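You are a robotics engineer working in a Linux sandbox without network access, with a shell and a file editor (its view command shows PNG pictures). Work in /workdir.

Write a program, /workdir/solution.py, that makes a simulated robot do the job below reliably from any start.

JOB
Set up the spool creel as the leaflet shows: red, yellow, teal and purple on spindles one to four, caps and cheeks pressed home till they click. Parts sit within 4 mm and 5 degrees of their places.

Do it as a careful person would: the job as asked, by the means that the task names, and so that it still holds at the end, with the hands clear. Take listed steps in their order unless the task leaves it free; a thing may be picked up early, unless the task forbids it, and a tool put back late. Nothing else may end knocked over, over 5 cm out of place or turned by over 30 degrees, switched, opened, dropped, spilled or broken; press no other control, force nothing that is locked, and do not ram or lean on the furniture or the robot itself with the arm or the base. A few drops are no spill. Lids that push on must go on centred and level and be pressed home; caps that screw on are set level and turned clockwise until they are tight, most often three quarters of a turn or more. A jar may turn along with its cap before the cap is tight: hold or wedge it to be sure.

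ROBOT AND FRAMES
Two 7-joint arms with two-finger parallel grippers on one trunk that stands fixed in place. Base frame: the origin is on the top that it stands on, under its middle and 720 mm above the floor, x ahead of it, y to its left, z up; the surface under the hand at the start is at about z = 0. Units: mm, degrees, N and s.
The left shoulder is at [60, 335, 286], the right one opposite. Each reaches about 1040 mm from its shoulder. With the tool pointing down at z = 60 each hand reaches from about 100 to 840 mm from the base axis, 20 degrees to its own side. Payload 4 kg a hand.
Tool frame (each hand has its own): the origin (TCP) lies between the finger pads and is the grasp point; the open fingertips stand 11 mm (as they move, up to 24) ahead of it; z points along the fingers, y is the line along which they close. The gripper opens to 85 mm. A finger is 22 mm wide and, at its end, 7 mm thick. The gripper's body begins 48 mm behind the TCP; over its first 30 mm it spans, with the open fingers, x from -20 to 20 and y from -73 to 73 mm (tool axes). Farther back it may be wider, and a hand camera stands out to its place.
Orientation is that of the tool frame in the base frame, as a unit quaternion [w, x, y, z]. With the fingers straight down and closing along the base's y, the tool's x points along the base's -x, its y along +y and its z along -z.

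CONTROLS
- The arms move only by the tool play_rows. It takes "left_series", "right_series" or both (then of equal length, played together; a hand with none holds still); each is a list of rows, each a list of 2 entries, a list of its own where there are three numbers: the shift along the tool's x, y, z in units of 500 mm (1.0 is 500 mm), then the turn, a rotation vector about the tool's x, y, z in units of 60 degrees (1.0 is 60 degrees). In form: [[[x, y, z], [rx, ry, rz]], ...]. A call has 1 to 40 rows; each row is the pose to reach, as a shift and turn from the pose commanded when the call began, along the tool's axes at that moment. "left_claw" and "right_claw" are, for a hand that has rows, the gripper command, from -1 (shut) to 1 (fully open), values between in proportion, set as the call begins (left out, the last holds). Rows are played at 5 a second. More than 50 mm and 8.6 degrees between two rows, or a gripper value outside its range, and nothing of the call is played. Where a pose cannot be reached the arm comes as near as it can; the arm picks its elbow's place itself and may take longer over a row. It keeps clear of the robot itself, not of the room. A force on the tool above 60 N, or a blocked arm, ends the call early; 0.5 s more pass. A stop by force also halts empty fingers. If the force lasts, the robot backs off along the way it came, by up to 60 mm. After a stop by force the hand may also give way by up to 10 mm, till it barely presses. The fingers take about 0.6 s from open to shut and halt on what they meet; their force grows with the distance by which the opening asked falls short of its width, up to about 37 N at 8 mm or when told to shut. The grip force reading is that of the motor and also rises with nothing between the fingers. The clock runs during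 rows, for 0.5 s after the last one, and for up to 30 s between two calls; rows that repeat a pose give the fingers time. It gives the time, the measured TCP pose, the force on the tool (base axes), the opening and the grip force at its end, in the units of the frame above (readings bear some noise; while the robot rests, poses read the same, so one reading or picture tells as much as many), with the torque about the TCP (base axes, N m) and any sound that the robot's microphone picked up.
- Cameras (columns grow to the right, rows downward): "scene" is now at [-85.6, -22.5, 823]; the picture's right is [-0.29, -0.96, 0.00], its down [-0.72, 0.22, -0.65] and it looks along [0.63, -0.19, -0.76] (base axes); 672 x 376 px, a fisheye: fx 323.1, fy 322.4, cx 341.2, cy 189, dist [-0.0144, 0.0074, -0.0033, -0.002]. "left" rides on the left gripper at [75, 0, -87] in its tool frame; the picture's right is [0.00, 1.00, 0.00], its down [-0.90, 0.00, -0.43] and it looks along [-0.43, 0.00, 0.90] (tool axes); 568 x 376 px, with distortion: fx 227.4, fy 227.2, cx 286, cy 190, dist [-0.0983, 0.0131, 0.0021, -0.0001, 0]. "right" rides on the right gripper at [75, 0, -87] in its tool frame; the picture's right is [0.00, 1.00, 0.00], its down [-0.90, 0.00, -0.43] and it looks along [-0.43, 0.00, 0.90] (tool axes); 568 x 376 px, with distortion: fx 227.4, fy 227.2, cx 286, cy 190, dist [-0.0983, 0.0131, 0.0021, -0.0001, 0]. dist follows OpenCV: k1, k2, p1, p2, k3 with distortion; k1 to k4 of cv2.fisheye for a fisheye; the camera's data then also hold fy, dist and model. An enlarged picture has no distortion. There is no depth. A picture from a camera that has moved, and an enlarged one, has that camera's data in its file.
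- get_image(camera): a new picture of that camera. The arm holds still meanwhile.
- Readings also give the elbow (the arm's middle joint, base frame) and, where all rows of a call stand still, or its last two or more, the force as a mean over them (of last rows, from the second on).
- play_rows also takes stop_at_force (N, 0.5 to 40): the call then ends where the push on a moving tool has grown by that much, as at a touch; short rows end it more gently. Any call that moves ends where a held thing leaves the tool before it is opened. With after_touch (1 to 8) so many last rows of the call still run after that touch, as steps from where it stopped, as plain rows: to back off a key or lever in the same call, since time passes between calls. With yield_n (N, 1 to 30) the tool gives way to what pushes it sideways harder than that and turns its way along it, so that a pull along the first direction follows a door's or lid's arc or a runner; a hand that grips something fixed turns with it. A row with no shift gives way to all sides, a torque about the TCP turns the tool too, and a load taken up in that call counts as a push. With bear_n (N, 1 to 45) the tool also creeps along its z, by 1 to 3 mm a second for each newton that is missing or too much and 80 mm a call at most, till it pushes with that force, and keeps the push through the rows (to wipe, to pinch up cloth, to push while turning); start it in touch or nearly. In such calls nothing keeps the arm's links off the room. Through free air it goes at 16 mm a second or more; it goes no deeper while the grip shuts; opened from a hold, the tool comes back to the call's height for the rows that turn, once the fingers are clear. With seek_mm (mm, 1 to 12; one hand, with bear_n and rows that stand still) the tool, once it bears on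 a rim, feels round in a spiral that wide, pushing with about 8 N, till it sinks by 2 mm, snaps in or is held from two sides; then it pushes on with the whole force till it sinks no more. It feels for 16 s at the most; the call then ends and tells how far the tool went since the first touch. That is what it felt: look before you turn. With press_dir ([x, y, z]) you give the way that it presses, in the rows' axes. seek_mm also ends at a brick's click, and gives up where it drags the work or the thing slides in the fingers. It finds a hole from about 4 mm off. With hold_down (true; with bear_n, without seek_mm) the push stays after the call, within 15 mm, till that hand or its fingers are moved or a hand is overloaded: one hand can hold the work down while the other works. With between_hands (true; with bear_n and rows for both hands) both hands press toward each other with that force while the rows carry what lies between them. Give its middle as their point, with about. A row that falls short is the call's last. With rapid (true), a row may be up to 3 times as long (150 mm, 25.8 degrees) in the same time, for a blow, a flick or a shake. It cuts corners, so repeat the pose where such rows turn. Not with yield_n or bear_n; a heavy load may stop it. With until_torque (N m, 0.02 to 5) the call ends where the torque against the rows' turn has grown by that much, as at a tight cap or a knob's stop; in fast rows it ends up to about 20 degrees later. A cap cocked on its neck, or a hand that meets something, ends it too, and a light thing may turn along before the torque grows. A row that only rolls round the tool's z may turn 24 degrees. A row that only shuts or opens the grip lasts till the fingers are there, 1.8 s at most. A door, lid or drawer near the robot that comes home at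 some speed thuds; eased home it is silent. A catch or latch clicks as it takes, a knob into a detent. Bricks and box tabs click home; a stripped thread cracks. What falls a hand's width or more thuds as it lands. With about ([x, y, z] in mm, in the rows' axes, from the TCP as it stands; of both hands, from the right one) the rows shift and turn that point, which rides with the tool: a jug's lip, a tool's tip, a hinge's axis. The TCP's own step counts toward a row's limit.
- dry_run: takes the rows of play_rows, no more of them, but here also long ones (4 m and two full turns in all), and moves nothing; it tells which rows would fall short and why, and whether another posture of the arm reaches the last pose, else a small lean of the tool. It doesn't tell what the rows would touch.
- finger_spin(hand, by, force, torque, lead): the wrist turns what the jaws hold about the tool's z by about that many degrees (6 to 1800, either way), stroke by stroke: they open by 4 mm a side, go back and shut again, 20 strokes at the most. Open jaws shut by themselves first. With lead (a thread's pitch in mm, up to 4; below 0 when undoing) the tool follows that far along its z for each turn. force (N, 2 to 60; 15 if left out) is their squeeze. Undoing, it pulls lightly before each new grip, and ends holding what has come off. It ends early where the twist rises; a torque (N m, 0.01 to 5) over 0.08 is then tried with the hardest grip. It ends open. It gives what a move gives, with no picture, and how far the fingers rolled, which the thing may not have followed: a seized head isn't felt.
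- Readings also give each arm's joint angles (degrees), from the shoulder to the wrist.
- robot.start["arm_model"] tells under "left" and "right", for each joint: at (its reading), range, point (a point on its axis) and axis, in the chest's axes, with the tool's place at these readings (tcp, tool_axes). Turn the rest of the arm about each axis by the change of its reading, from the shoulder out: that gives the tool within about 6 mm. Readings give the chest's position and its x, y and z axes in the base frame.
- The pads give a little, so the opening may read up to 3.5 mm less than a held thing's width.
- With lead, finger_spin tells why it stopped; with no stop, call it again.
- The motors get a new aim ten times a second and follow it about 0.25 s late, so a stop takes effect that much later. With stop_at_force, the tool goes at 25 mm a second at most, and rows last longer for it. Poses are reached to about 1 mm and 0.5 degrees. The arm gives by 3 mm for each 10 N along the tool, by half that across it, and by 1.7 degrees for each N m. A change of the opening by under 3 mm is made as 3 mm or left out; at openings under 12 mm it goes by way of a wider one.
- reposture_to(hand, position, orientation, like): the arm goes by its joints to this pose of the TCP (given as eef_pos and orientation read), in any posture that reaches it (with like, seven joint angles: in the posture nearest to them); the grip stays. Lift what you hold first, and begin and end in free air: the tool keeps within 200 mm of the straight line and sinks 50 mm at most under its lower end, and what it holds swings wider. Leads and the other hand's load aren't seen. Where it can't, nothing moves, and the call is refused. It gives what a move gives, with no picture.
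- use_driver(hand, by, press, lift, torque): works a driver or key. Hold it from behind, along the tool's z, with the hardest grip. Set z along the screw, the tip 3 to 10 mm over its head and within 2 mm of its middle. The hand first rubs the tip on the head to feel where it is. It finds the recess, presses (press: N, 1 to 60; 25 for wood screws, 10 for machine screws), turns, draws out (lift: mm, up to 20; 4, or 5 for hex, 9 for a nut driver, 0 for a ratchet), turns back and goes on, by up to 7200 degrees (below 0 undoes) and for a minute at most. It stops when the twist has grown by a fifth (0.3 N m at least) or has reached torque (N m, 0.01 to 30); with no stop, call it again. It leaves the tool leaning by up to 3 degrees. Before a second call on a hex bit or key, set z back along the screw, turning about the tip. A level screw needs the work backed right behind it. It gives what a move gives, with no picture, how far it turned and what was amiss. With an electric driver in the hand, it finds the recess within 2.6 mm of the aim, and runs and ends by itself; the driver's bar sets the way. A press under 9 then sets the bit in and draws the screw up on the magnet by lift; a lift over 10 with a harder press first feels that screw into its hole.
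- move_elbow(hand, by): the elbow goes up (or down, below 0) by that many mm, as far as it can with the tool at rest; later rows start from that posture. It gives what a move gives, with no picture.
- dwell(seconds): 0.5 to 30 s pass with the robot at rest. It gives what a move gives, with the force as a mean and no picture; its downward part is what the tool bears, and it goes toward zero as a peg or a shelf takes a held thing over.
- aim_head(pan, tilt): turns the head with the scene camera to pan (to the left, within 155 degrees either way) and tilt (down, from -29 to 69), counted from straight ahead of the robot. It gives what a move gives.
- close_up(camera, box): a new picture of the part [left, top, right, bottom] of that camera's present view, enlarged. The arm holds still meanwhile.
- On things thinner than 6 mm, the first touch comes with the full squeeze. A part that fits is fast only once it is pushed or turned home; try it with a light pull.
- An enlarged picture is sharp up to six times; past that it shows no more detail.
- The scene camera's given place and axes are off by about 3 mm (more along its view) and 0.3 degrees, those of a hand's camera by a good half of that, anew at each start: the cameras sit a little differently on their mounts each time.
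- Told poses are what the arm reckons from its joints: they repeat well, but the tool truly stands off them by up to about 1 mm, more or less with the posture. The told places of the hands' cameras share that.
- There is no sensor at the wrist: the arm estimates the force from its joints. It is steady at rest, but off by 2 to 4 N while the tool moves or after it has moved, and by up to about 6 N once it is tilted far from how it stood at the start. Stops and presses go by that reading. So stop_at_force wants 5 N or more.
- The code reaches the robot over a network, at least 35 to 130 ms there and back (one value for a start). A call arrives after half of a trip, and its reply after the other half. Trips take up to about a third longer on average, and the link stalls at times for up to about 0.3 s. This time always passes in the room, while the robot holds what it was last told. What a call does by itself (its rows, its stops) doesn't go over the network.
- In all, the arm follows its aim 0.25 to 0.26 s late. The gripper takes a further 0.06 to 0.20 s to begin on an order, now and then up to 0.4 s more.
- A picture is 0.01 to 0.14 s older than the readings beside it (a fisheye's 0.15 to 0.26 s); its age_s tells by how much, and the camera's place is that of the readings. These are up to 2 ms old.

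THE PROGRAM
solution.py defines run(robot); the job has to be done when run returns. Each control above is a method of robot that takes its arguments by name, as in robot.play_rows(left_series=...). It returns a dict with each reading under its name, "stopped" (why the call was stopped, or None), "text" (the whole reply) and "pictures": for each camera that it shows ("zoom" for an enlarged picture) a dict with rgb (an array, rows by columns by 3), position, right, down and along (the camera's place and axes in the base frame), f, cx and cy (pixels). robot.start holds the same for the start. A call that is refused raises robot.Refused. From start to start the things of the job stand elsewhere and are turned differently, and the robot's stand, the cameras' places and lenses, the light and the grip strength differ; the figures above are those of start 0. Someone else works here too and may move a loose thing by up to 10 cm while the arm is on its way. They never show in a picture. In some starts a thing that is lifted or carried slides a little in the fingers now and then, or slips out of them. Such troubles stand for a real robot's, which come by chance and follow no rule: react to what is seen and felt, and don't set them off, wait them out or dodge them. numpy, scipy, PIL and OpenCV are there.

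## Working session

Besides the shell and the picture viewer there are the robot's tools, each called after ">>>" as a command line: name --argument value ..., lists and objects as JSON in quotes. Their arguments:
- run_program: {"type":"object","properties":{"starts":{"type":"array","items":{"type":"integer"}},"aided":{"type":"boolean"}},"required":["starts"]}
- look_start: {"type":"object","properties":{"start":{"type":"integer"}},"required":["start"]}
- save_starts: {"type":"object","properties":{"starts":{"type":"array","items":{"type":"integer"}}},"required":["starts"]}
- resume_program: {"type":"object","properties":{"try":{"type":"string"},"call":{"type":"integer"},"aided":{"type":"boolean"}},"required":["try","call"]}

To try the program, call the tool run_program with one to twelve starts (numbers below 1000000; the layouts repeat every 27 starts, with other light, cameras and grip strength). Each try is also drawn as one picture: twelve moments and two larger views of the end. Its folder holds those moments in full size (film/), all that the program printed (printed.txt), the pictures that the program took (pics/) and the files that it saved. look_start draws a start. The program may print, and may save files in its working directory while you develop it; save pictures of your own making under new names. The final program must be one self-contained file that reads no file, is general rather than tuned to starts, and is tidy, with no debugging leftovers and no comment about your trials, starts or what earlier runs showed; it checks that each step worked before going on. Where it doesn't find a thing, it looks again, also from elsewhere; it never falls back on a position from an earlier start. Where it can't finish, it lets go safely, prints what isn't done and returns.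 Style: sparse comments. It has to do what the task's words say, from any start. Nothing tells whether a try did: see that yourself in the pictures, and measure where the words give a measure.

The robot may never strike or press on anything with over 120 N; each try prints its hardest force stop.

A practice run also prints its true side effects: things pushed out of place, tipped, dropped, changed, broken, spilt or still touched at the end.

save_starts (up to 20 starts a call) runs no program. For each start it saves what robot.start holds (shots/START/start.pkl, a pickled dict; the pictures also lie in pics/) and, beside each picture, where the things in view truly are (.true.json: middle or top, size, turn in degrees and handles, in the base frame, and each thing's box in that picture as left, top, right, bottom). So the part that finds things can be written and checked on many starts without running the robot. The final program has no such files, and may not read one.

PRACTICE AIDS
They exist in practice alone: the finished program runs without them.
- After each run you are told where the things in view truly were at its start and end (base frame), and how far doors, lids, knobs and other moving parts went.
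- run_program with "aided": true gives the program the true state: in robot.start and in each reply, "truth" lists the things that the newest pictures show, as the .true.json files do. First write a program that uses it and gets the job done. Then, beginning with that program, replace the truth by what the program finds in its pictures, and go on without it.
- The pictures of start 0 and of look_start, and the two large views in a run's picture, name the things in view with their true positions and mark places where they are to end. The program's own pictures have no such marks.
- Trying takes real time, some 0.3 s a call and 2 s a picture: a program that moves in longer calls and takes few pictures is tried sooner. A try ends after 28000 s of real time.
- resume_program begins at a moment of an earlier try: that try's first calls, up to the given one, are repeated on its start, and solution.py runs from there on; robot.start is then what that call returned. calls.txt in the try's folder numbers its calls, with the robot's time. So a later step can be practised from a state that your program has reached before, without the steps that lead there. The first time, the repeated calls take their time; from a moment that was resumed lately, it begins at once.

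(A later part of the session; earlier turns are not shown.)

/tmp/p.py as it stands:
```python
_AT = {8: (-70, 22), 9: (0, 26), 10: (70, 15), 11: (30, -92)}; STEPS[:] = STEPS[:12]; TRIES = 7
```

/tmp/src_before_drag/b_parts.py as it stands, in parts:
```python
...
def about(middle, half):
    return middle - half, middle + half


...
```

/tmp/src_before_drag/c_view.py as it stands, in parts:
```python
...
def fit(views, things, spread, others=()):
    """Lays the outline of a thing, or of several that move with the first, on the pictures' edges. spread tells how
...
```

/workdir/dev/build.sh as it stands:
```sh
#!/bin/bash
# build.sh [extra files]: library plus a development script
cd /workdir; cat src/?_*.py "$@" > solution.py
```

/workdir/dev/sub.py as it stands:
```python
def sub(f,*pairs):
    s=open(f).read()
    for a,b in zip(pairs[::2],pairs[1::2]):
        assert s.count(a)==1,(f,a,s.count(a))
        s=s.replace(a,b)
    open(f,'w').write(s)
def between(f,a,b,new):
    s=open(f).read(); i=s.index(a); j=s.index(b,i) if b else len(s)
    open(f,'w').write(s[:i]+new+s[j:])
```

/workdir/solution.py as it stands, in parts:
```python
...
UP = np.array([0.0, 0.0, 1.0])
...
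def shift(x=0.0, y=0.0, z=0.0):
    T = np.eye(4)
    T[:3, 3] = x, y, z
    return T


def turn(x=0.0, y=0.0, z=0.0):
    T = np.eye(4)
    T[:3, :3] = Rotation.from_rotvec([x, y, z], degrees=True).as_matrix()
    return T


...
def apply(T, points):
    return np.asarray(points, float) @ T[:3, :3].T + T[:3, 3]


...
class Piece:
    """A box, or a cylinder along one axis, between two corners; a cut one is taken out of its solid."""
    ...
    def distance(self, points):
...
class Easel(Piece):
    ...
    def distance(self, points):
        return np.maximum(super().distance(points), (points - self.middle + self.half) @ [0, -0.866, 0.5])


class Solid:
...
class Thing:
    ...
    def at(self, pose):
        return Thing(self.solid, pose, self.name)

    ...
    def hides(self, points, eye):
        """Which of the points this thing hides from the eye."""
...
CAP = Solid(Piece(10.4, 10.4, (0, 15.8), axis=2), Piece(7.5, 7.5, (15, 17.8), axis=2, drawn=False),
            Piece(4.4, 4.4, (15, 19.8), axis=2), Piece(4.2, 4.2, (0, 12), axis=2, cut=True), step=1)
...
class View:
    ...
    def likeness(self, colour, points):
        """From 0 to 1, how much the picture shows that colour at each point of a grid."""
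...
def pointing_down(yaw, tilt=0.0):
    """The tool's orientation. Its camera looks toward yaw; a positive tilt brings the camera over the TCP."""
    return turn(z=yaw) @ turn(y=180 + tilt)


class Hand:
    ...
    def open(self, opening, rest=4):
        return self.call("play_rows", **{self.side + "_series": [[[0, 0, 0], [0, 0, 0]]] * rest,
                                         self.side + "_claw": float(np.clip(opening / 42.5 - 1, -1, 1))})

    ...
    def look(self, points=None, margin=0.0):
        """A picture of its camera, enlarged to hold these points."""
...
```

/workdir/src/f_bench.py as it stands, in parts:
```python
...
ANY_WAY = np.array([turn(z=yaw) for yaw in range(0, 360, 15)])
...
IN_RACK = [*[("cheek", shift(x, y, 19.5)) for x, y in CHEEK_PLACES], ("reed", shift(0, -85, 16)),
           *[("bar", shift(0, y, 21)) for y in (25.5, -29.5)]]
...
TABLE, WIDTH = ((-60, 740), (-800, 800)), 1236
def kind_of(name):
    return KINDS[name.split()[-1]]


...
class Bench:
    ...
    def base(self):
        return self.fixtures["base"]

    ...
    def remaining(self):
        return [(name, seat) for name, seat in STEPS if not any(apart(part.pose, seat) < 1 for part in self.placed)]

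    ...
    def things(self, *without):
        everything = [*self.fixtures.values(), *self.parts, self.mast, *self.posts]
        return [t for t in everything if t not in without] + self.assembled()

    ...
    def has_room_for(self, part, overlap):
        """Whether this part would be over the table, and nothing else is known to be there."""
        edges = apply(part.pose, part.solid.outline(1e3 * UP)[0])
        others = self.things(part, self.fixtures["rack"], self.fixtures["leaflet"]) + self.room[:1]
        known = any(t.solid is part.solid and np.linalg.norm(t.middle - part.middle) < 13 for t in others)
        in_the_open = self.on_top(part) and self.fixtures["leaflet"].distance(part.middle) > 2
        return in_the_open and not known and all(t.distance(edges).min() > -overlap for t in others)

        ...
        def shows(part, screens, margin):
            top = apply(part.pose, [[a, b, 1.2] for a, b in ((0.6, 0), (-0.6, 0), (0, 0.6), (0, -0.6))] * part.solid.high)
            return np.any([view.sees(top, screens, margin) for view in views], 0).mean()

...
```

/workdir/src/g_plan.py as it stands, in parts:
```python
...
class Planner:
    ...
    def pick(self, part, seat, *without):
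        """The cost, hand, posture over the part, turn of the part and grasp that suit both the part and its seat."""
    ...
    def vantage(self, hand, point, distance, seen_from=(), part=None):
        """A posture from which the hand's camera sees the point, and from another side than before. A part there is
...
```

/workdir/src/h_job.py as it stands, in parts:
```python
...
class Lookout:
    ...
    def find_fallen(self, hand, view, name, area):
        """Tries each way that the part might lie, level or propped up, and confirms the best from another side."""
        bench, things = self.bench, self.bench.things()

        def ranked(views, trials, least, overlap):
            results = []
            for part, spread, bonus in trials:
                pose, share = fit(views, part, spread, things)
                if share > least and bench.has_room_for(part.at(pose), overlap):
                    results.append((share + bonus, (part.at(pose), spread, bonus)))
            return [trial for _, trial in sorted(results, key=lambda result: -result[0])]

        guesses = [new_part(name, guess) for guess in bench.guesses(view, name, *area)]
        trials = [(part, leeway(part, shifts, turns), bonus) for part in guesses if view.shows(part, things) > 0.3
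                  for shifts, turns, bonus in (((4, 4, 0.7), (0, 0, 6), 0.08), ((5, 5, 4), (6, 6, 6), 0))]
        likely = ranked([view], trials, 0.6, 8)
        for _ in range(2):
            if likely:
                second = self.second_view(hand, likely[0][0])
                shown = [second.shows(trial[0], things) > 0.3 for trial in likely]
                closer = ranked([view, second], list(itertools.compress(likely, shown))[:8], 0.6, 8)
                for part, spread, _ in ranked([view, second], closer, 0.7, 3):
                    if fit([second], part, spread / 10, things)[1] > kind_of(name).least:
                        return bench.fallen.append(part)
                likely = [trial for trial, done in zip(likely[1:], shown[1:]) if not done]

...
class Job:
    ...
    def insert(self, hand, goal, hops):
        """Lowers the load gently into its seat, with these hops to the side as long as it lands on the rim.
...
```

View /tmp/m.png

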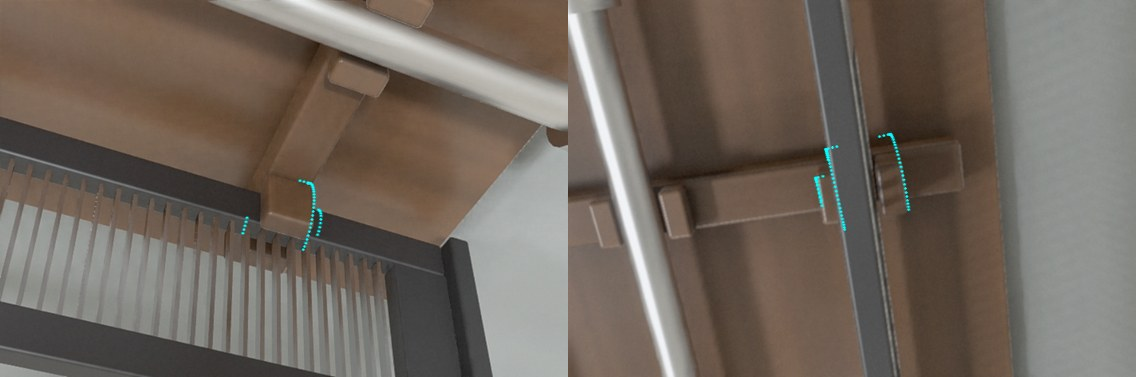

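```bash
cd /workdir; cat > /tmp/e.py <<'EOF'
import sys; sys.path.insert(0, 'dev')
from sub import *
sub('src/f_bench.py', '''        others = self.things(part, self.fixtures["rack"], self.fixtures["leaflet"]) + self.room[:1]
''', '''        cradles = [self.fixtures["rack"] for name, _ in IN_RACK if name == part.name]
        others = self.things(part, self.fixtures["leaflet"], *cradles) + self.room[:1]
''')
sub('src/h_job.py', '''                    if fit([second], part, spread / 10, things)[1] > kind_of(name).least:
''', '''                    share = fit([second], part, spread / 10, things)[1]
                    if share > kind_of(name).least and second.shows(part, things) > 0.25:
''')
EOF
python3 /tmp/e.py; cat src/c_view.py src/c_xfind.py
```

```text
# ---------------------------------------------------------------- pictures

COLOURS = {
    "pale": ((0.03, -0.03, 0.55), (0.13, 0.13, 0.4)),
    "black": ((0.04, 0.0, -1.2), (0.14, 0.14, 0.5)),
    "orange": ((0.49, -0.44, -0.3), (0.12, 0.16, 0.45)),
    "wood": ((0.19, -0.37, 0.1), (0.11, 0.14, 0.55)),
    "brown": ((0.32, -0.26, -1.1), (0.14, 0.17, 0.5)),
    "green": ((-0.47, -0.56, -0.7), (0.2, 0.22, 0.6)),
    "red": ((1.6, 0.2, -1.1), (0.45, 0.35, 0.8)),
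    "yellow": ((0.3, -1.7, -0.8), (0.2, 0.45, 0.8)),
    "teal": ((-1.35, 0.0, -1.1), (0.5, 0.2, 0.8)),
    "purple": ((0.8, 0.82, -1.0), (0.3, 0.3, 0.8)),
}


def grid(x, y, step):
    return np.stack(np.meshgrid(np.arange(x[0], x[1] + step / 2, step), np.arange(y[0], y[1] + step / 2, step), 0.0,
                                indexing="ij"), -1)[:, :, 0]


class View:
    """An enlarged, undistorted picture and the camera that took it."""

    def __init__(self, picture, correction=np.eye(4), screens=()):
        self.rgb = np.ascontiguousarray(picture["rgb"])
        self.axes = np.array([picture[k] for k in ("right", "down", "along")], float) @ correction[:3, :3].T
        self.eye = apply(correction, picture["position"])
        self.f, self.centre = picture["f"], np.array([picture["cx"], picture["cy"]]) - 0.5
        self.size = np.array(self.rgb.shape[1::-1])
        self.screens = screens

    def project(self, points):
        p = (np.asarray(points, float) - self.eye) @ self.axes.T
        return p[..., :2] / np.maximum(p[..., 2:], 1e-3) * self.f + self.centre

    def on_level(self, pixels, z):
        rays = (np.asarray(pixels, float) - self.centre) / self.f @ self.axes[:2] + self.axes[2]
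        return self.eye + rays * (z - self.eye[2]) / np.minimum(rays[..., 2:], -1e-3)

    def inside(self, pixels, margin=0):
        return np.all((pixels >= margin) & (pixels <= self.size - 1 - margin), axis=-1)

    def sees(self, points, others=(), margin=0):
        seen = self.inside(self.project(points), margin)
        for thing in [*others, *self.screens]:
            seen[seen] = ~thing.hides(points[seen], self.eye)
        return seen

    def shows(self, thing, others):
        """The share of a thing that nothing else hides."""
        return self.sees(apply(thing.pose, thing.solid.balls[:, :3]), others, 3).mean()

    def sample(self, pixels, image=None):
        pixels = pixels.astype(np.float32)
        return cv2.remap(self.rgb if image is None else image, pixels[..., 0], pixels[..., 1], cv2.INTER_LINEAR,
                         borderMode=cv2.BORDER_REPLICATE)

    def tone(self):
        """Log red to green, blue to green and brightness, against the table's grey."""
        rgb = np.log(cv2.GaussianBlur(self.rgb.astype(np.float32), (0, 0), 0.6) + 3)
        tone = np.dstack([rgb[..., 0] - rgb[..., 1], rgb[..., 2] - rgb[..., 1], rgb.mean(2)])
        points = grid((0, 650), (-420, 480), 12.0)
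        pixels = self.project(points)
        table = self.sample(pixels, tone)[self.inside(pixels)]
        if len(table) < 150:
            table = tone[::4, ::4].reshape(-1, 3)
        off = np.linalg.norm(table[:, :2] - [0.02, -0.06], axis=1)
        table = table[off <= max(0.17, np.percentile(off, 10))]
        return tone - np.median(table[table[:, 2] > np.percentile(table[:, 2], 75) - 0.7], 0)

    def likeness(self, colour, points):
        """From 0 to 1, how much the picture shows that colour at each point of a grid."""
        pixels = self.project(points)
        if colour == "contrast":
            slope = np.linalg.norm(np.gradient(self.sample(pixels, self.tone), axis=(0, 1)), axis=(0, -1))
            return slope / (slope + 0.08) * self.inside(pixels)
        mean, stray = COLOURS[colour]
        return np.exp(-0.5 * (((self.sample(pixels, self.tone) - mean) / stray) ** 2).sum(-1)) * self.inside(pixels)


class Trace:
    """The edge strength across a thing's outline in one view, and how the outline moves with its pose."""

    def __init__(self, view, thing, frame, screens, spread):
        P, tangents, outward = thing.solid.outline(apply(inv(thing.pose), view.eye))
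        P, tangents, outward = apply(thing.pose, P), tangents @ thing.pose[:3, :3].T, outward @ thing.pose[:3, :3].T
        scale = view.f / np.linalg.norm(P - view.eye, axis=1)
        along = view.project(P + 0.1 * tangents) - view.project(P)
        seen = view.sees(P + 0.35 * outward, screens, 3) & (np.linalg.norm(along, axis=1) > 0.02 * scale)
        P, along, self.scale = P[seen], unit(along[seen]), scale[seen]
        self.pixels, self.normals = view.project(P), along[:, ::-1] * [1, -1]

        def drift(moved):
            return ((view.project(moved) - self.pixels) * self.normals).sum(1) * 10

        self.slope = np.stack([drift(apply(frame @ pose_of(nudge) @ inv(frame), P)) for nudge in np.eye(6) * 0.1], 1)
        self.swell = drift(P + 0.1 * outward[seen])
        self.reach = int(np.clip(2 * np.linalg.norm(self.slope * spread, axis=1).max(initial=0), 6, 150)) + 3
        self.strength = np.zeros((0, 2 * self.reach + 1))
        if len(P):
            line = self.pixels[:, None] + np.arange(-self.reach, self.reach + 1)[:, None] * self.normals[:, None]
            tone = 16 * np.sqrt(view.rgb.astype(np.float32) + 6)
            profile = np.mean([view.sample(line + along[:, None] * k, tone) for k in range(-2, 3)], 0)
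            self.strength = np.linalg.norm(gaussian_filter1d(profile, 1.0, axis=1, order=1), axis=2)

    def score(self, steps, slack):
        """How well each of the pose steps lays the outline on edges."""
        edge = self.strength ** 2 / (self.strength ** 2 + 25)
        edge = gaussian_filter1d(edge, max(0.7, slack * np.median(self.scale)), axis=1)
        at = np.clip(np.rint(steps @ self.slope.T).astype(int) + self.reach, 0, 2 * self.reach)
        return edge[np.arange(len(edge)), at].sum(1) * np.sqrt(max(1.0, slack * np.median(self.scale)))

    def nearest_edges(self, step, slack):
        """For each outline point: where its edge is found (pixels), and a weight."""
        s, n = self.strength, np.arange(len(self.strength))
        off = np.arange(1 - self.reach, self.reach) - (self.slope @ step)[:, None]
        peak = (s[:, 1:-1] >= s[:, :-2]) & (s[:, 1:-1] > s[:, 2:])
        width = np.maximum(0.8, slack * self.scale)[:, None]
        merit = peak * s[:, 1:-1] ** 2 / (s[:, 1:-1] ** 2 + 16) * np.exp(-0.5 * (off / width) ** 2)
        k = merit.argmax(1)
        a, b, c = s[n, k], s[n, k + 1], s[n, k + 2]
        return k + 1 - self.reach + np.clip((c - a) / np.maximum(4 * b - 2 * a - 2 * c, 1e-6), -1, 1), merit[n, k]


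def fit(views, things, spread, others=()):
    """Lays the outline of a thing, or of several that move with the first, on the pictures' edges. spread tells how
    unsure its pose is, along and about its own axes. Returns the fitted pose and the share of the outline found."""
    things = things if isinstance(things, list) else [things]
    start, spread = things[0].pose, np.maximum(spread, 1e-3)
    random = np.random.default_rng(0)
    total, share = np.zeros(6), 0.0
    for width in (1.0, 0.3, 0.05):
        frame = start @ pose_of(total)
        here = [thing.at(frame @ inv(start) @ thing.pose) for thing in things]
        traces = [Trace(view, thing, frame, [*here, *others], spread * width) for view in views for thing in here]
        traces = [t for t in traces if len(t.pixels) > 5]
        if not traces:
            return start, 0.0
        step, worth = np.zeros(6), min(1, 100 / sum(len(t.pixels) for t in traces))
        if width > 0.1:
            steps, size = np.zeros((1, 6)), spread * width
            for _ in range(5):
                slack = 0.35 * np.linalg.norm(size[:3]) / np.sqrt(3)
                tries = steps[random.integers(len(steps), size=2000)] + random.normal(size=(2000, 6)) * size
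                tries = np.vstack([steps, tries])
                score = sum(t.score(tries, slack) for t in traces)
                score *= np.exp(-0.01 * (((tries + total) / spread) ** 2).sum(1))
                steps, size = tries[np.argsort(-score)[:30]], size * 0.5
            step = steps[0]
        for slack in (0.6, 0.6, 0.4, 0.4, 0.3, 0.3):
            A, b, found = np.diag(np.r_[spread, 0.2] ** -2), np.r_[-total / spread ** 2, 0], []
            for t in traces:
                offset, weight = t.nearest_edges(step, slack)
                found.append(weight)
                weight, slope = weight * worth / (0.6 ** 2 + (0.3 * t.scale) ** 2), np.c_[t.slope, t.swell]
                A, b = A + slope.T @ (slope * weight[:, None]), b + slope.T @ (offset * weight)
            step, share = np.linalg.solve(A, b)[:6], np.mean(np.concatenate(found) > 0.15)
        total = numbers(pose_of(total) @ pose_of(step))
    return start @ pose_of(total), share


def best_of(fits):
    return max(fits, key=lambda found: found[1])


def best_fit(views, thing, spread, others=()):
    """A fit, with narrower and wider tries if much of the outline is missed."""
    pose, share = fit(views, thing, spread, others)
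    if share < 0.85:
        pose, share = best_of([(pose, share), fit(views, thing, np.multiply(spread, 0.2), others)])
    if share < 0.8:
        starts = [fit(views, thing, np.multiply(spread, 4), others)[0]]
        starts += [pose @ shift(x) for x in (-24, -16, -8, 8, 16, 24) if thing.solid.radius > 100]
        wider = best_of(fit(views, thing.at(start), spread, others) for start in starts)
        if wider[1] > share + 0.08:
            return wider
    return pose, share


# ---------------------------------------------------------------- finding things by their colours

def patch(x, y):
    return Solid(Piece(x, y, 1))


def ring(inner, outer):
    return Solid(Piece(outer, outer, 1, axis=2), *[Piece(inner, inner, 2, axis=2, cut=True)] * (inner > 0))


def border(x, y, inner, outer):
    def grown(by, **cut):
        return Piece(*[np.array((-s, s) if np.isscalar(s) else s) + (-by, by) for s in (x, y)], 1, **cut)
    return Solid(grown(outer), grown(inner, cut=True))


class Pattern:
    """Marks (colour, height, weight, area) that together tell a thing from above."""

    def __init__(self, *marks, step=2.0, yaws=(0,), least=0.4, spacing=20.0):
        self.marks, self.step, self.yaws, self.least, self.spacing = marks, step, yaws, least, spacing
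        self.reach = step * np.ceil(max(np.linalg.norm(m[3].middle) + m[3].radius for m in marks) / step)

    def search(self, views, x, y, z=0.0):
        """Scores and poses within these spans of x and y, the best first."""
        around = grid((-self.reach, self.reach), (-self.reach, self.reach), self.step)
        points = grid(np.add(x, (-self.reach, self.reach)), np.add(y, (-self.reach, self.reach)), self.step)
        maps = {(colour, height): np.max([v.likeness(colour, points + UP * (z + height)) for v in views], 0).astype(np.float32)
                for colour, height in {mark[:2] for mark in self.marks}}
        scores = 0
        for colour, height, weight, area in self.marks:
            masks = [(area.distance(apply(turn(z=-yaw), around)) < 0).astype(np.float32) for yaw in self.yaws]
            scores += weight * np.array([cv2.matchTemplate(maps[colour, height], m / m.sum(), cv2.TM_CCORR) for m in masks])
        best, found = scores.max(0), []
        centres = points[len(around) // 2:, len(around) // 2:][:best.shape[0], :best.shape[1]]
        while best.max() > self.least and len(found) < 20:
            at = np.unravel_index(best.argmax(), best.shape)
            found.append((best[at], shift(*centres[at] + UP * z) @ turn(z=self.yaws[scores[:, at[0], at[1]].argmax()])))
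            best[np.linalg.norm(centres - centres[at], axis=-1) < self.spacing] = -np.inf
        return found


ALL_ROUND = range(0, 360, 4)
PATTERNS = {
    "base": Pattern(("orange", DECK, 1, patch(143, 78)), ("orange", DECK, -0.7, border(145, 80, 4, 24)),
                    ("orange", DECK, -0.25, Solid(*[Piece(about(x, 6), about(y, 18), 1) for x, y in SLOTS])),
                    step=4.0, yaws=ALL_ROUND, least=0.3, spacing=400),
    "rack": Pattern(("brown", 8, 1, patch(112, 117)), ("brown", 8, -0.5, border(115, 120, 4, 24)),
                    ("wood", 35, 0.5, Solid(*[Piece(about(x, 34), about(y, 6), 1) for x, y in CHEEK_PLACES])),
                    step=4.0, yaws=ALL_ROUND, least=0.4, spacing=400),
    "board": Pattern(("wood", 8, 0.8, patch(108, (25, 83))), ("wood", 8, -0.5, border(110, (-35, 85), 4, 20)),
                     ("green", 21, 0.8, Solid(*[Piece(about(x, 17), 17, 1, axis=2) for x, _ in PEGS])),
                     step=4.0, yaws=ALL_ROUND, least=0.8, spacing=400),
    "leaflet": Pattern(("pale", 10, 1, patch(205, (-96, -86))), ("pale", 0, -1, patch(205, (-118, -102))),
                       *[("pale", z, weight, Solid(*[Piece(about(s * x, 7), about(z * 0.58 - 96, 12), 1) for s in (-1, 1)]))
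                         for z in (30, 70) for x, weight in ((202, 0.3), (222, -0.3))],
                       step=4.0, yaws=range(-130, -49, 2), least=0.15, spacing=900),
    "far wall": Pattern(("pale", 0, 1, patch((10, 34), 140)), ("pale", 0, -1, patch((-24, 0), 140)),
                        step=4.0, least=-1, spacing=900),
    "side wall": Pattern(("pale", 0, 1, patch(160, (-34, -10))), ("pale", 0, -1, patch(160, (0, 24))),
                         step=4.0, least=-1, spacing=900),
    "washer": Pattern(("green", 5, 1, ring(7, 17)), ("green", 5, -1, ring(24, 29)), least=0.35, spacing=30),
    "spool": Pattern(("wood", 70, 1, ring(8, 23)), ("wood", 70, -0.7, ring(0, 3.5)), ("wood", 70, -0.5, ring(30, 38)),
                     least=0.25, spacing=40),
    "cap": Pattern(("black", 10, 1, ring(0, 8)), ("black", 10, -1, ring(19, 25)), least=0.5, spacing=19),
    "cheek": Pattern(("wood", 55, 1, patch(34, 5)), ("wood", 55, -1, border(36, 6, 12, 20)),
                     yaws=range(0, 180, 6), least=0.4, spacing=30),
    "reed": Pattern(("black", 58, 1, patch(112, 2.5)), ("black", 58, -1, border(113, 3, 5, 11)),
                    yaws=range(180), least=0.25, spacing=12),
    "flat cheek": Pattern(("wood", 12, 1, patch(34, (2, 34))), ("wood", 12, 0.5, patch(18, (-12, -2))),
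                          ("wood", 12, 0.5, Solid(*[Piece(about(x, 3.5), (38, 56), 1) for x in (-31, -9.5, 9.5, 31)])),
                          ("wood", 12, -1, border(36, (-14, 58), 4, 14)), yaws=range(0, 360, 6), least=0.6, spacing=30),
    "flat reed": Pattern(("black", 10, 1, border(107, 24, 0, 6)), ("black", 10, -0.7, border(113, 31, 3, 9)),
                         yaws=range(0, 180, 2), least=0.2, spacing=15),
    "flat bar": Pattern(("pale", 8, 1, patch(112, 3.5)), ("contrast", 8, 1, patch(112, 5.5)),
                        *[(colour, 8, -1, border(112, 5, 4, 10)) for colour in ("pale", "contrast")],
                        yaws=range(180), least=0.25, spacing=12),
    **{f"flat {yarn} spool": Pattern((yarn, 40, 1, patch(28, 17)), (yarn, 30, -1, border(35, 26, 2, 12)),
                                     ("wood", 40, 0.5, Solid(*[Piece(about(x, 2.5), 17, 1) for x in (-32.5, 32.5)])),
                                     yaws=range(0, 180, 6), least=0.3, spacing=30) for yarn in YARNS},
}
```

```bash
cd /workdir; cat > /tmp/e.py <<'EOF'
import sys; sys.path.insert(0, 'dev')
from sub import *
sub('src/f_bench.py', '''        cradles = [self.fixtures["rack"] for name, _ in IN_RACK if name == part.name]
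        others = self.things(part, self.fixtures["leaflet"], *cradles) + self.room[:1]
''', '''        rough = [self.fixtures[name] for name in (["leaflet"] if part.solid is CAP else ["leaflet", "rack"])]
        others = self.things(part, *rough) + self.room[:1]
''')
EOF
python3 /tmp/e.py; awk 'length > 120 {print FILENAME": "FNR": "length}' src/*.py; python3 -m pyflakes --version 2>/dev/null; dev/build.sh; python3 - <<'EOF'
import ast, re
src = open('/workdir/solution.py').read(); t = ast.parse(src)
names = set()
for n in ast.walk(t):
    if isinstance(n, (ast.FunctionDef, ast.ClassDef)): names.add(n.name)
for n in t.body:
    if isinstance(n, ast.Assign):
        for x in n.targets:
            for y in ast.walk(x):
                if isinstance(y, ast.Name): names.add(y.id)
for n in sorted(names):
    if len(re.findall(r'\b' + n + r'\b', src)) < 2: print('unused', n)
EOF
```

```text
src/b_parts.py: 34: 128
src/c_xfind.py: 30: 127
src/c_xfind.py: 35: 124
src/c_xfind.py: 57: 124
src/d_arm.py: 108: 126
src/f_bench.py: 78: 122
src/f_bench.py: 206: 127
src/f_bench.py: 237: 122
src/f_bench.py: 281: 127
src/g_plan.py: 69: 124
src/g_plan.py: 127: 124
src/g_plan.py: 131: 126
src/g_plan.py: 148: 123
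src/g_plan.py: 159: 127
src/g_plan.py: 203: 124
src/h_job.py: 45: 121
src/h_job.py: 301: 125
unused run
```

```bash
cd /workdir; awk 'length > 120 {print FILENAME":"FNR":"$0}' src/*.py
```

```text
src/b_parts.py:34:              *[Piece(about(x, r), r, (7, top), axis=2, drawn=False) for x, _ in PEGS for r, top in ((3, 28), (8, 16))], step=3)
src/c_xfind.py:30:        maps = {(colour, height): np.max([v.likeness(colour, points + UP * (z + height)) for v in views], 0).astype(np.float32)
src/c_xfind.py:35:            scores += weight * np.array([cv2.matchTemplate(maps[colour, height], m / m.sum(), cv2.TM_CCORR) for m in masks])
src/c_xfind.py:57:                       *[("pale", z, weight, Solid(*[Piece(about(s * x, 7), about(z * 0.58 - 96, 12), 1) for s in (-1, 1)]))
src/d_arm.py:108:        wrist = np.arctan2(M[:, 1, 2], M[:, 0, 2]), np.arccos(np.clip(M[:, 2, 2], -1, 1)), np.arctan2(M[:, 2, 1], -M[:, 2, 0])
src/f_bench.py:78:    "reed": Kind(REED, GRASPS["reed"], TWO_WAYS, ANGULAR, 46, shift(0, -31, 7.2) @ turn(x=-90), hop=2, slide=(1, 0.4, 5)),
src/f_bench.py:206:        self.spots = self.spots[(self.spots[:, 0] < far - 40) & (np.abs(self.spots[:, 1] - side - WIDTH / 2) < WIDTH / 2 - 20)]
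src/f_bench.py:237:            top = apply(part.pose, [[a, b, 1.2] for a, b in ((0.6, 0), (-0.6, 0), (0, 0.6), (0, -0.6))] * part.solid.high)
src/f_bench.py:281:        yield from (self.base.pose @ seat @ T for part, seat in self.remaining() if part == name for T in [np.eye(4), *cocked])
src/g_plan.py:69:        """The ways to set a part down at its pose, with the tool so in its frame: its poses, the tracks and their costs."""
src/g_plan.py:127:        """A resting place from which the part can go to its seat or be stood up, and the plan to take it there; or None."""
src/g_plan.py:131:            if np.isfinite(cost) and any(np.isfinite(self.pick(part.at(rest), goal, part)[0]) for goal in [seat, *rests[:4]]):
src/g_plan.py:148:        poses = np.concatenate([shift(*point) @ ANY_WAY @ pointing_down(0, tilt) @ back for tilt in (-30, -15, 0, 15, 35)])
src/g_plan.py:159:            hidden = [thing.hides(np.tile(marks, (len(eyes), 1)), np.repeat(eyes, 24, 0)) for thing in self.bench.things(part)]
src/g_plan.py:203:        """Whether the arm may swing through these postures; near their ends it may be as close to things as it is there."""
src/h_job.py:45:        options = [(*self.planner.vantage(hand, point, distance, seen_from, part), hand) for hand in hands or self.hands]
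src/h_job.py:301:            pose = fit([hand.look(mouth)], base.at(pose), (0.5, 0.5, 0.2, 0, 0, 0), [*self.bench.things(base), hand.load])[0]
```

```bash
cd /workdir; cp -r src /tmp/src_before_tidy; cat > /tmp/e.py <<'EOF'
import sys; sys.path.insert(0, 'dev')
from sub import *
sub('src/b_parts.py', '''axis=2, drawn=False) for x, _ in PEGS for r, top in ((3, 28), (8, 16))], step=3)''',
 '''axis=2, drawn=False)
                for x, _ in PEGS for r, top in ((3, 28), (8, 16))], step=3)''')
sub('src/c_xfind.py', '''np.max([v.likeness(colour, points + UP * (z + height)) for v in views], 0).astype(np.float32)
''', '''np.max([view.likeness(colour, points + UP * (z + height)) for view in views], 0)
''',
'''            masks = [(area.distance(apply(turn(z=-yaw), around)) < 0).astype(np.float32) for yaw in self.yaws]
            scores += weight * np.array([cv2.matchTemplate(maps[colour, height], m / m.sum(), cv2.TM_CCORR) for m in masks])
''', '''            shown = maps[colour, height].astype(np.float32)
            masks = [(area.distance(apply(turn(z=-yaw), around)) < 0).astype(np.float32) for yaw in self.yaws]
            scores += weight * np.array([cv2.matchTemplate(shown, mask / mask.sum(), cv2.TM_CCORR) for mask in masks])
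''',
'''Solid(*[Piece(about(s * x, 7), about(z * 0.58 - 96, 12), 1) for s in (-1, 1)]))''',
'''Solid(*[Piece(about(s, 7), about(z * 0.58 - 96, 12), 1) for s in (-x, x)]))''')
sub('src/d_arm.py', '''        wrist = np.arctan2(M[:, 1, 2], M[:, 0, 2]), np.arccos(np.clip(M[:, 2, 2], -1, 1)), np.arctan2(M[:, 2, 1], -M[:, 2, 0])
        joints = np.degrees(np.stack([q1, q2, q3, q4, *wrist], 1)) * self.signs
''', '''        q5, q7 = np.arctan2(M[:, 1, 2], M[:, 0, 2]), np.arctan2(M[:, 2, 1], -M[:, 2, 0])
        q6 = np.arccos(np.clip(M[:, 2, 2], -1, 1))
        joints = np.degrees(np.stack([q1, q2, q3, q4, q5, q6, q7], 1)) * self.signs
''')
sub('src/f_bench.py', '''@ turn(x=-90), hop=2, slide=(1, 0.4, 5)),''', '''@ turn(x=-90),
                 hop=2, slide=(1, 0.4, 5)),''',
'''        self.spots = self.spots[(self.spots[:, 0] < far - 40) & (np.abs(self.spots[:, 1] - side - WIDTH / 2) < WIDTH / 2 - 20)]
''', '''        between = np.abs(self.spots[:, 1] - side - WIDTH / 2) < WIDTH / 2 - 20
        self.spots = self.spots[between & (self.spots[:, 0] < far - 40)]
''',
'''[[a, b, 1.2] for a, b in ((0.6, 0), (-0.6, 0), (0, 0.6), (0, -0.6))] * part.solid.high)''',
'''(0.6 * ANY_WAY[::6, :3, 0] + 1.2 * UP) * part.solid.high)''',
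'''        yield from (self.base.pose @ seat @ T for part, seat in self.remaining() if part == name for T in [np.eye(4), *cocked])
''', '''        seats = [self.base.pose @ seat for part, seat in self.remaining() if part == name]
        yield from (seat @ T for seat in seats for T in [np.eye(4), *cocked])
''')
sub('src/g_plan.py', '''"""The ways to set a part down at its pose, with the tool so in its frame: its poses, the tracks and their costs."""''',
'''"""The ways to set a part down where it is, with the tool so in its frame: its poses, tracks and costs."""''',
'''"""A resting place from which the part can go to its seat or be stood up, and the plan to take it there; or None."""''',
'''"""A resting place from which the part can go to its seat or be stood up, and the plan to take it there."""''',
'''            if np.isfinite(cost) and any(np.isfinite(self.pick(part.at(rest), goal, part)[0]) for goal in [seat, *rests[:4]]):
                return rest, plan
''', '''            onward = (self.pick(part.at(rest), goal, part)[0] for goal in [seat, *rests[:4]])
            if np.isfinite(cost) and any(map(np.isfinite, onward)):
                return rest, plan
        return None
''',
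'''        poses = np.concatenate([shift(*point) @ ANY_WAY @ pointing_down(0, tilt) @ back for tilt in (-30, -15, 0, 15, 35)])
''', '''        tilts = (-30, -15, 0, 15, 35)
        poses = np.concatenate([shift(*point) @ ANY_WAY @ pointing_down(0, tilt) @ back for tilt in tilts])
''',
'''            hidden = [thing.hides(np.tile(marks, (len(eyes), 1)), np.repeat(eyes, 24, 0)) for thing in self.bench.things(part)]
''', '''            rays = np.tile(marks, (len(eyes), 1)), np.repeat(eyes, 24, 0)
            hidden = [thing.hides(*rays) for thing in self.bench.things(part)]
''',
'''"""Whether the arm may swing through these postures; near their ends it may be as close to things as it is there."""''',
'''"""Whether the arm may swing through these postures; near the ends it may be as close to things as there."""''')
sub('src/h_job.py', '''        options = [(*self.planner.vantage(hand, point, distance, seen_from, part), hand) for hand in hands or self.hands]
''', '''        options = [(*self.planner.vantage(hand, point, distance, seen_from, part), hand)
                   for hand in hands or self.hands]
''',
'''            pose = fit([hand.look(mouth)], base.at(pose), (0.5, 0.5, 0.2, 0, 0, 0), [*self.bench.things(base), hand.load])[0]
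''', '''            others = [*self.bench.things(base), hand.load]
            pose = fit([hand.look(mouth)], base.at(pose), (0.5, 0.5, 0.2, 0, 0, 0), others)[0]
''')
EOF
python3 /tmp/e.py; awk 'length > 120 {print FILENAME":"FNR":"$0}' src/*.py; echo "_P = dict(washer=.25, spool=.3, cap=.4, cheek=.4, reed=.4, bar=.3)" > /tmp/p.py; dev/build.sh dev/log.py dev/drop.py /tmp/p.py; python3 -m py_compile solution.py
```

```text
(no output)
```

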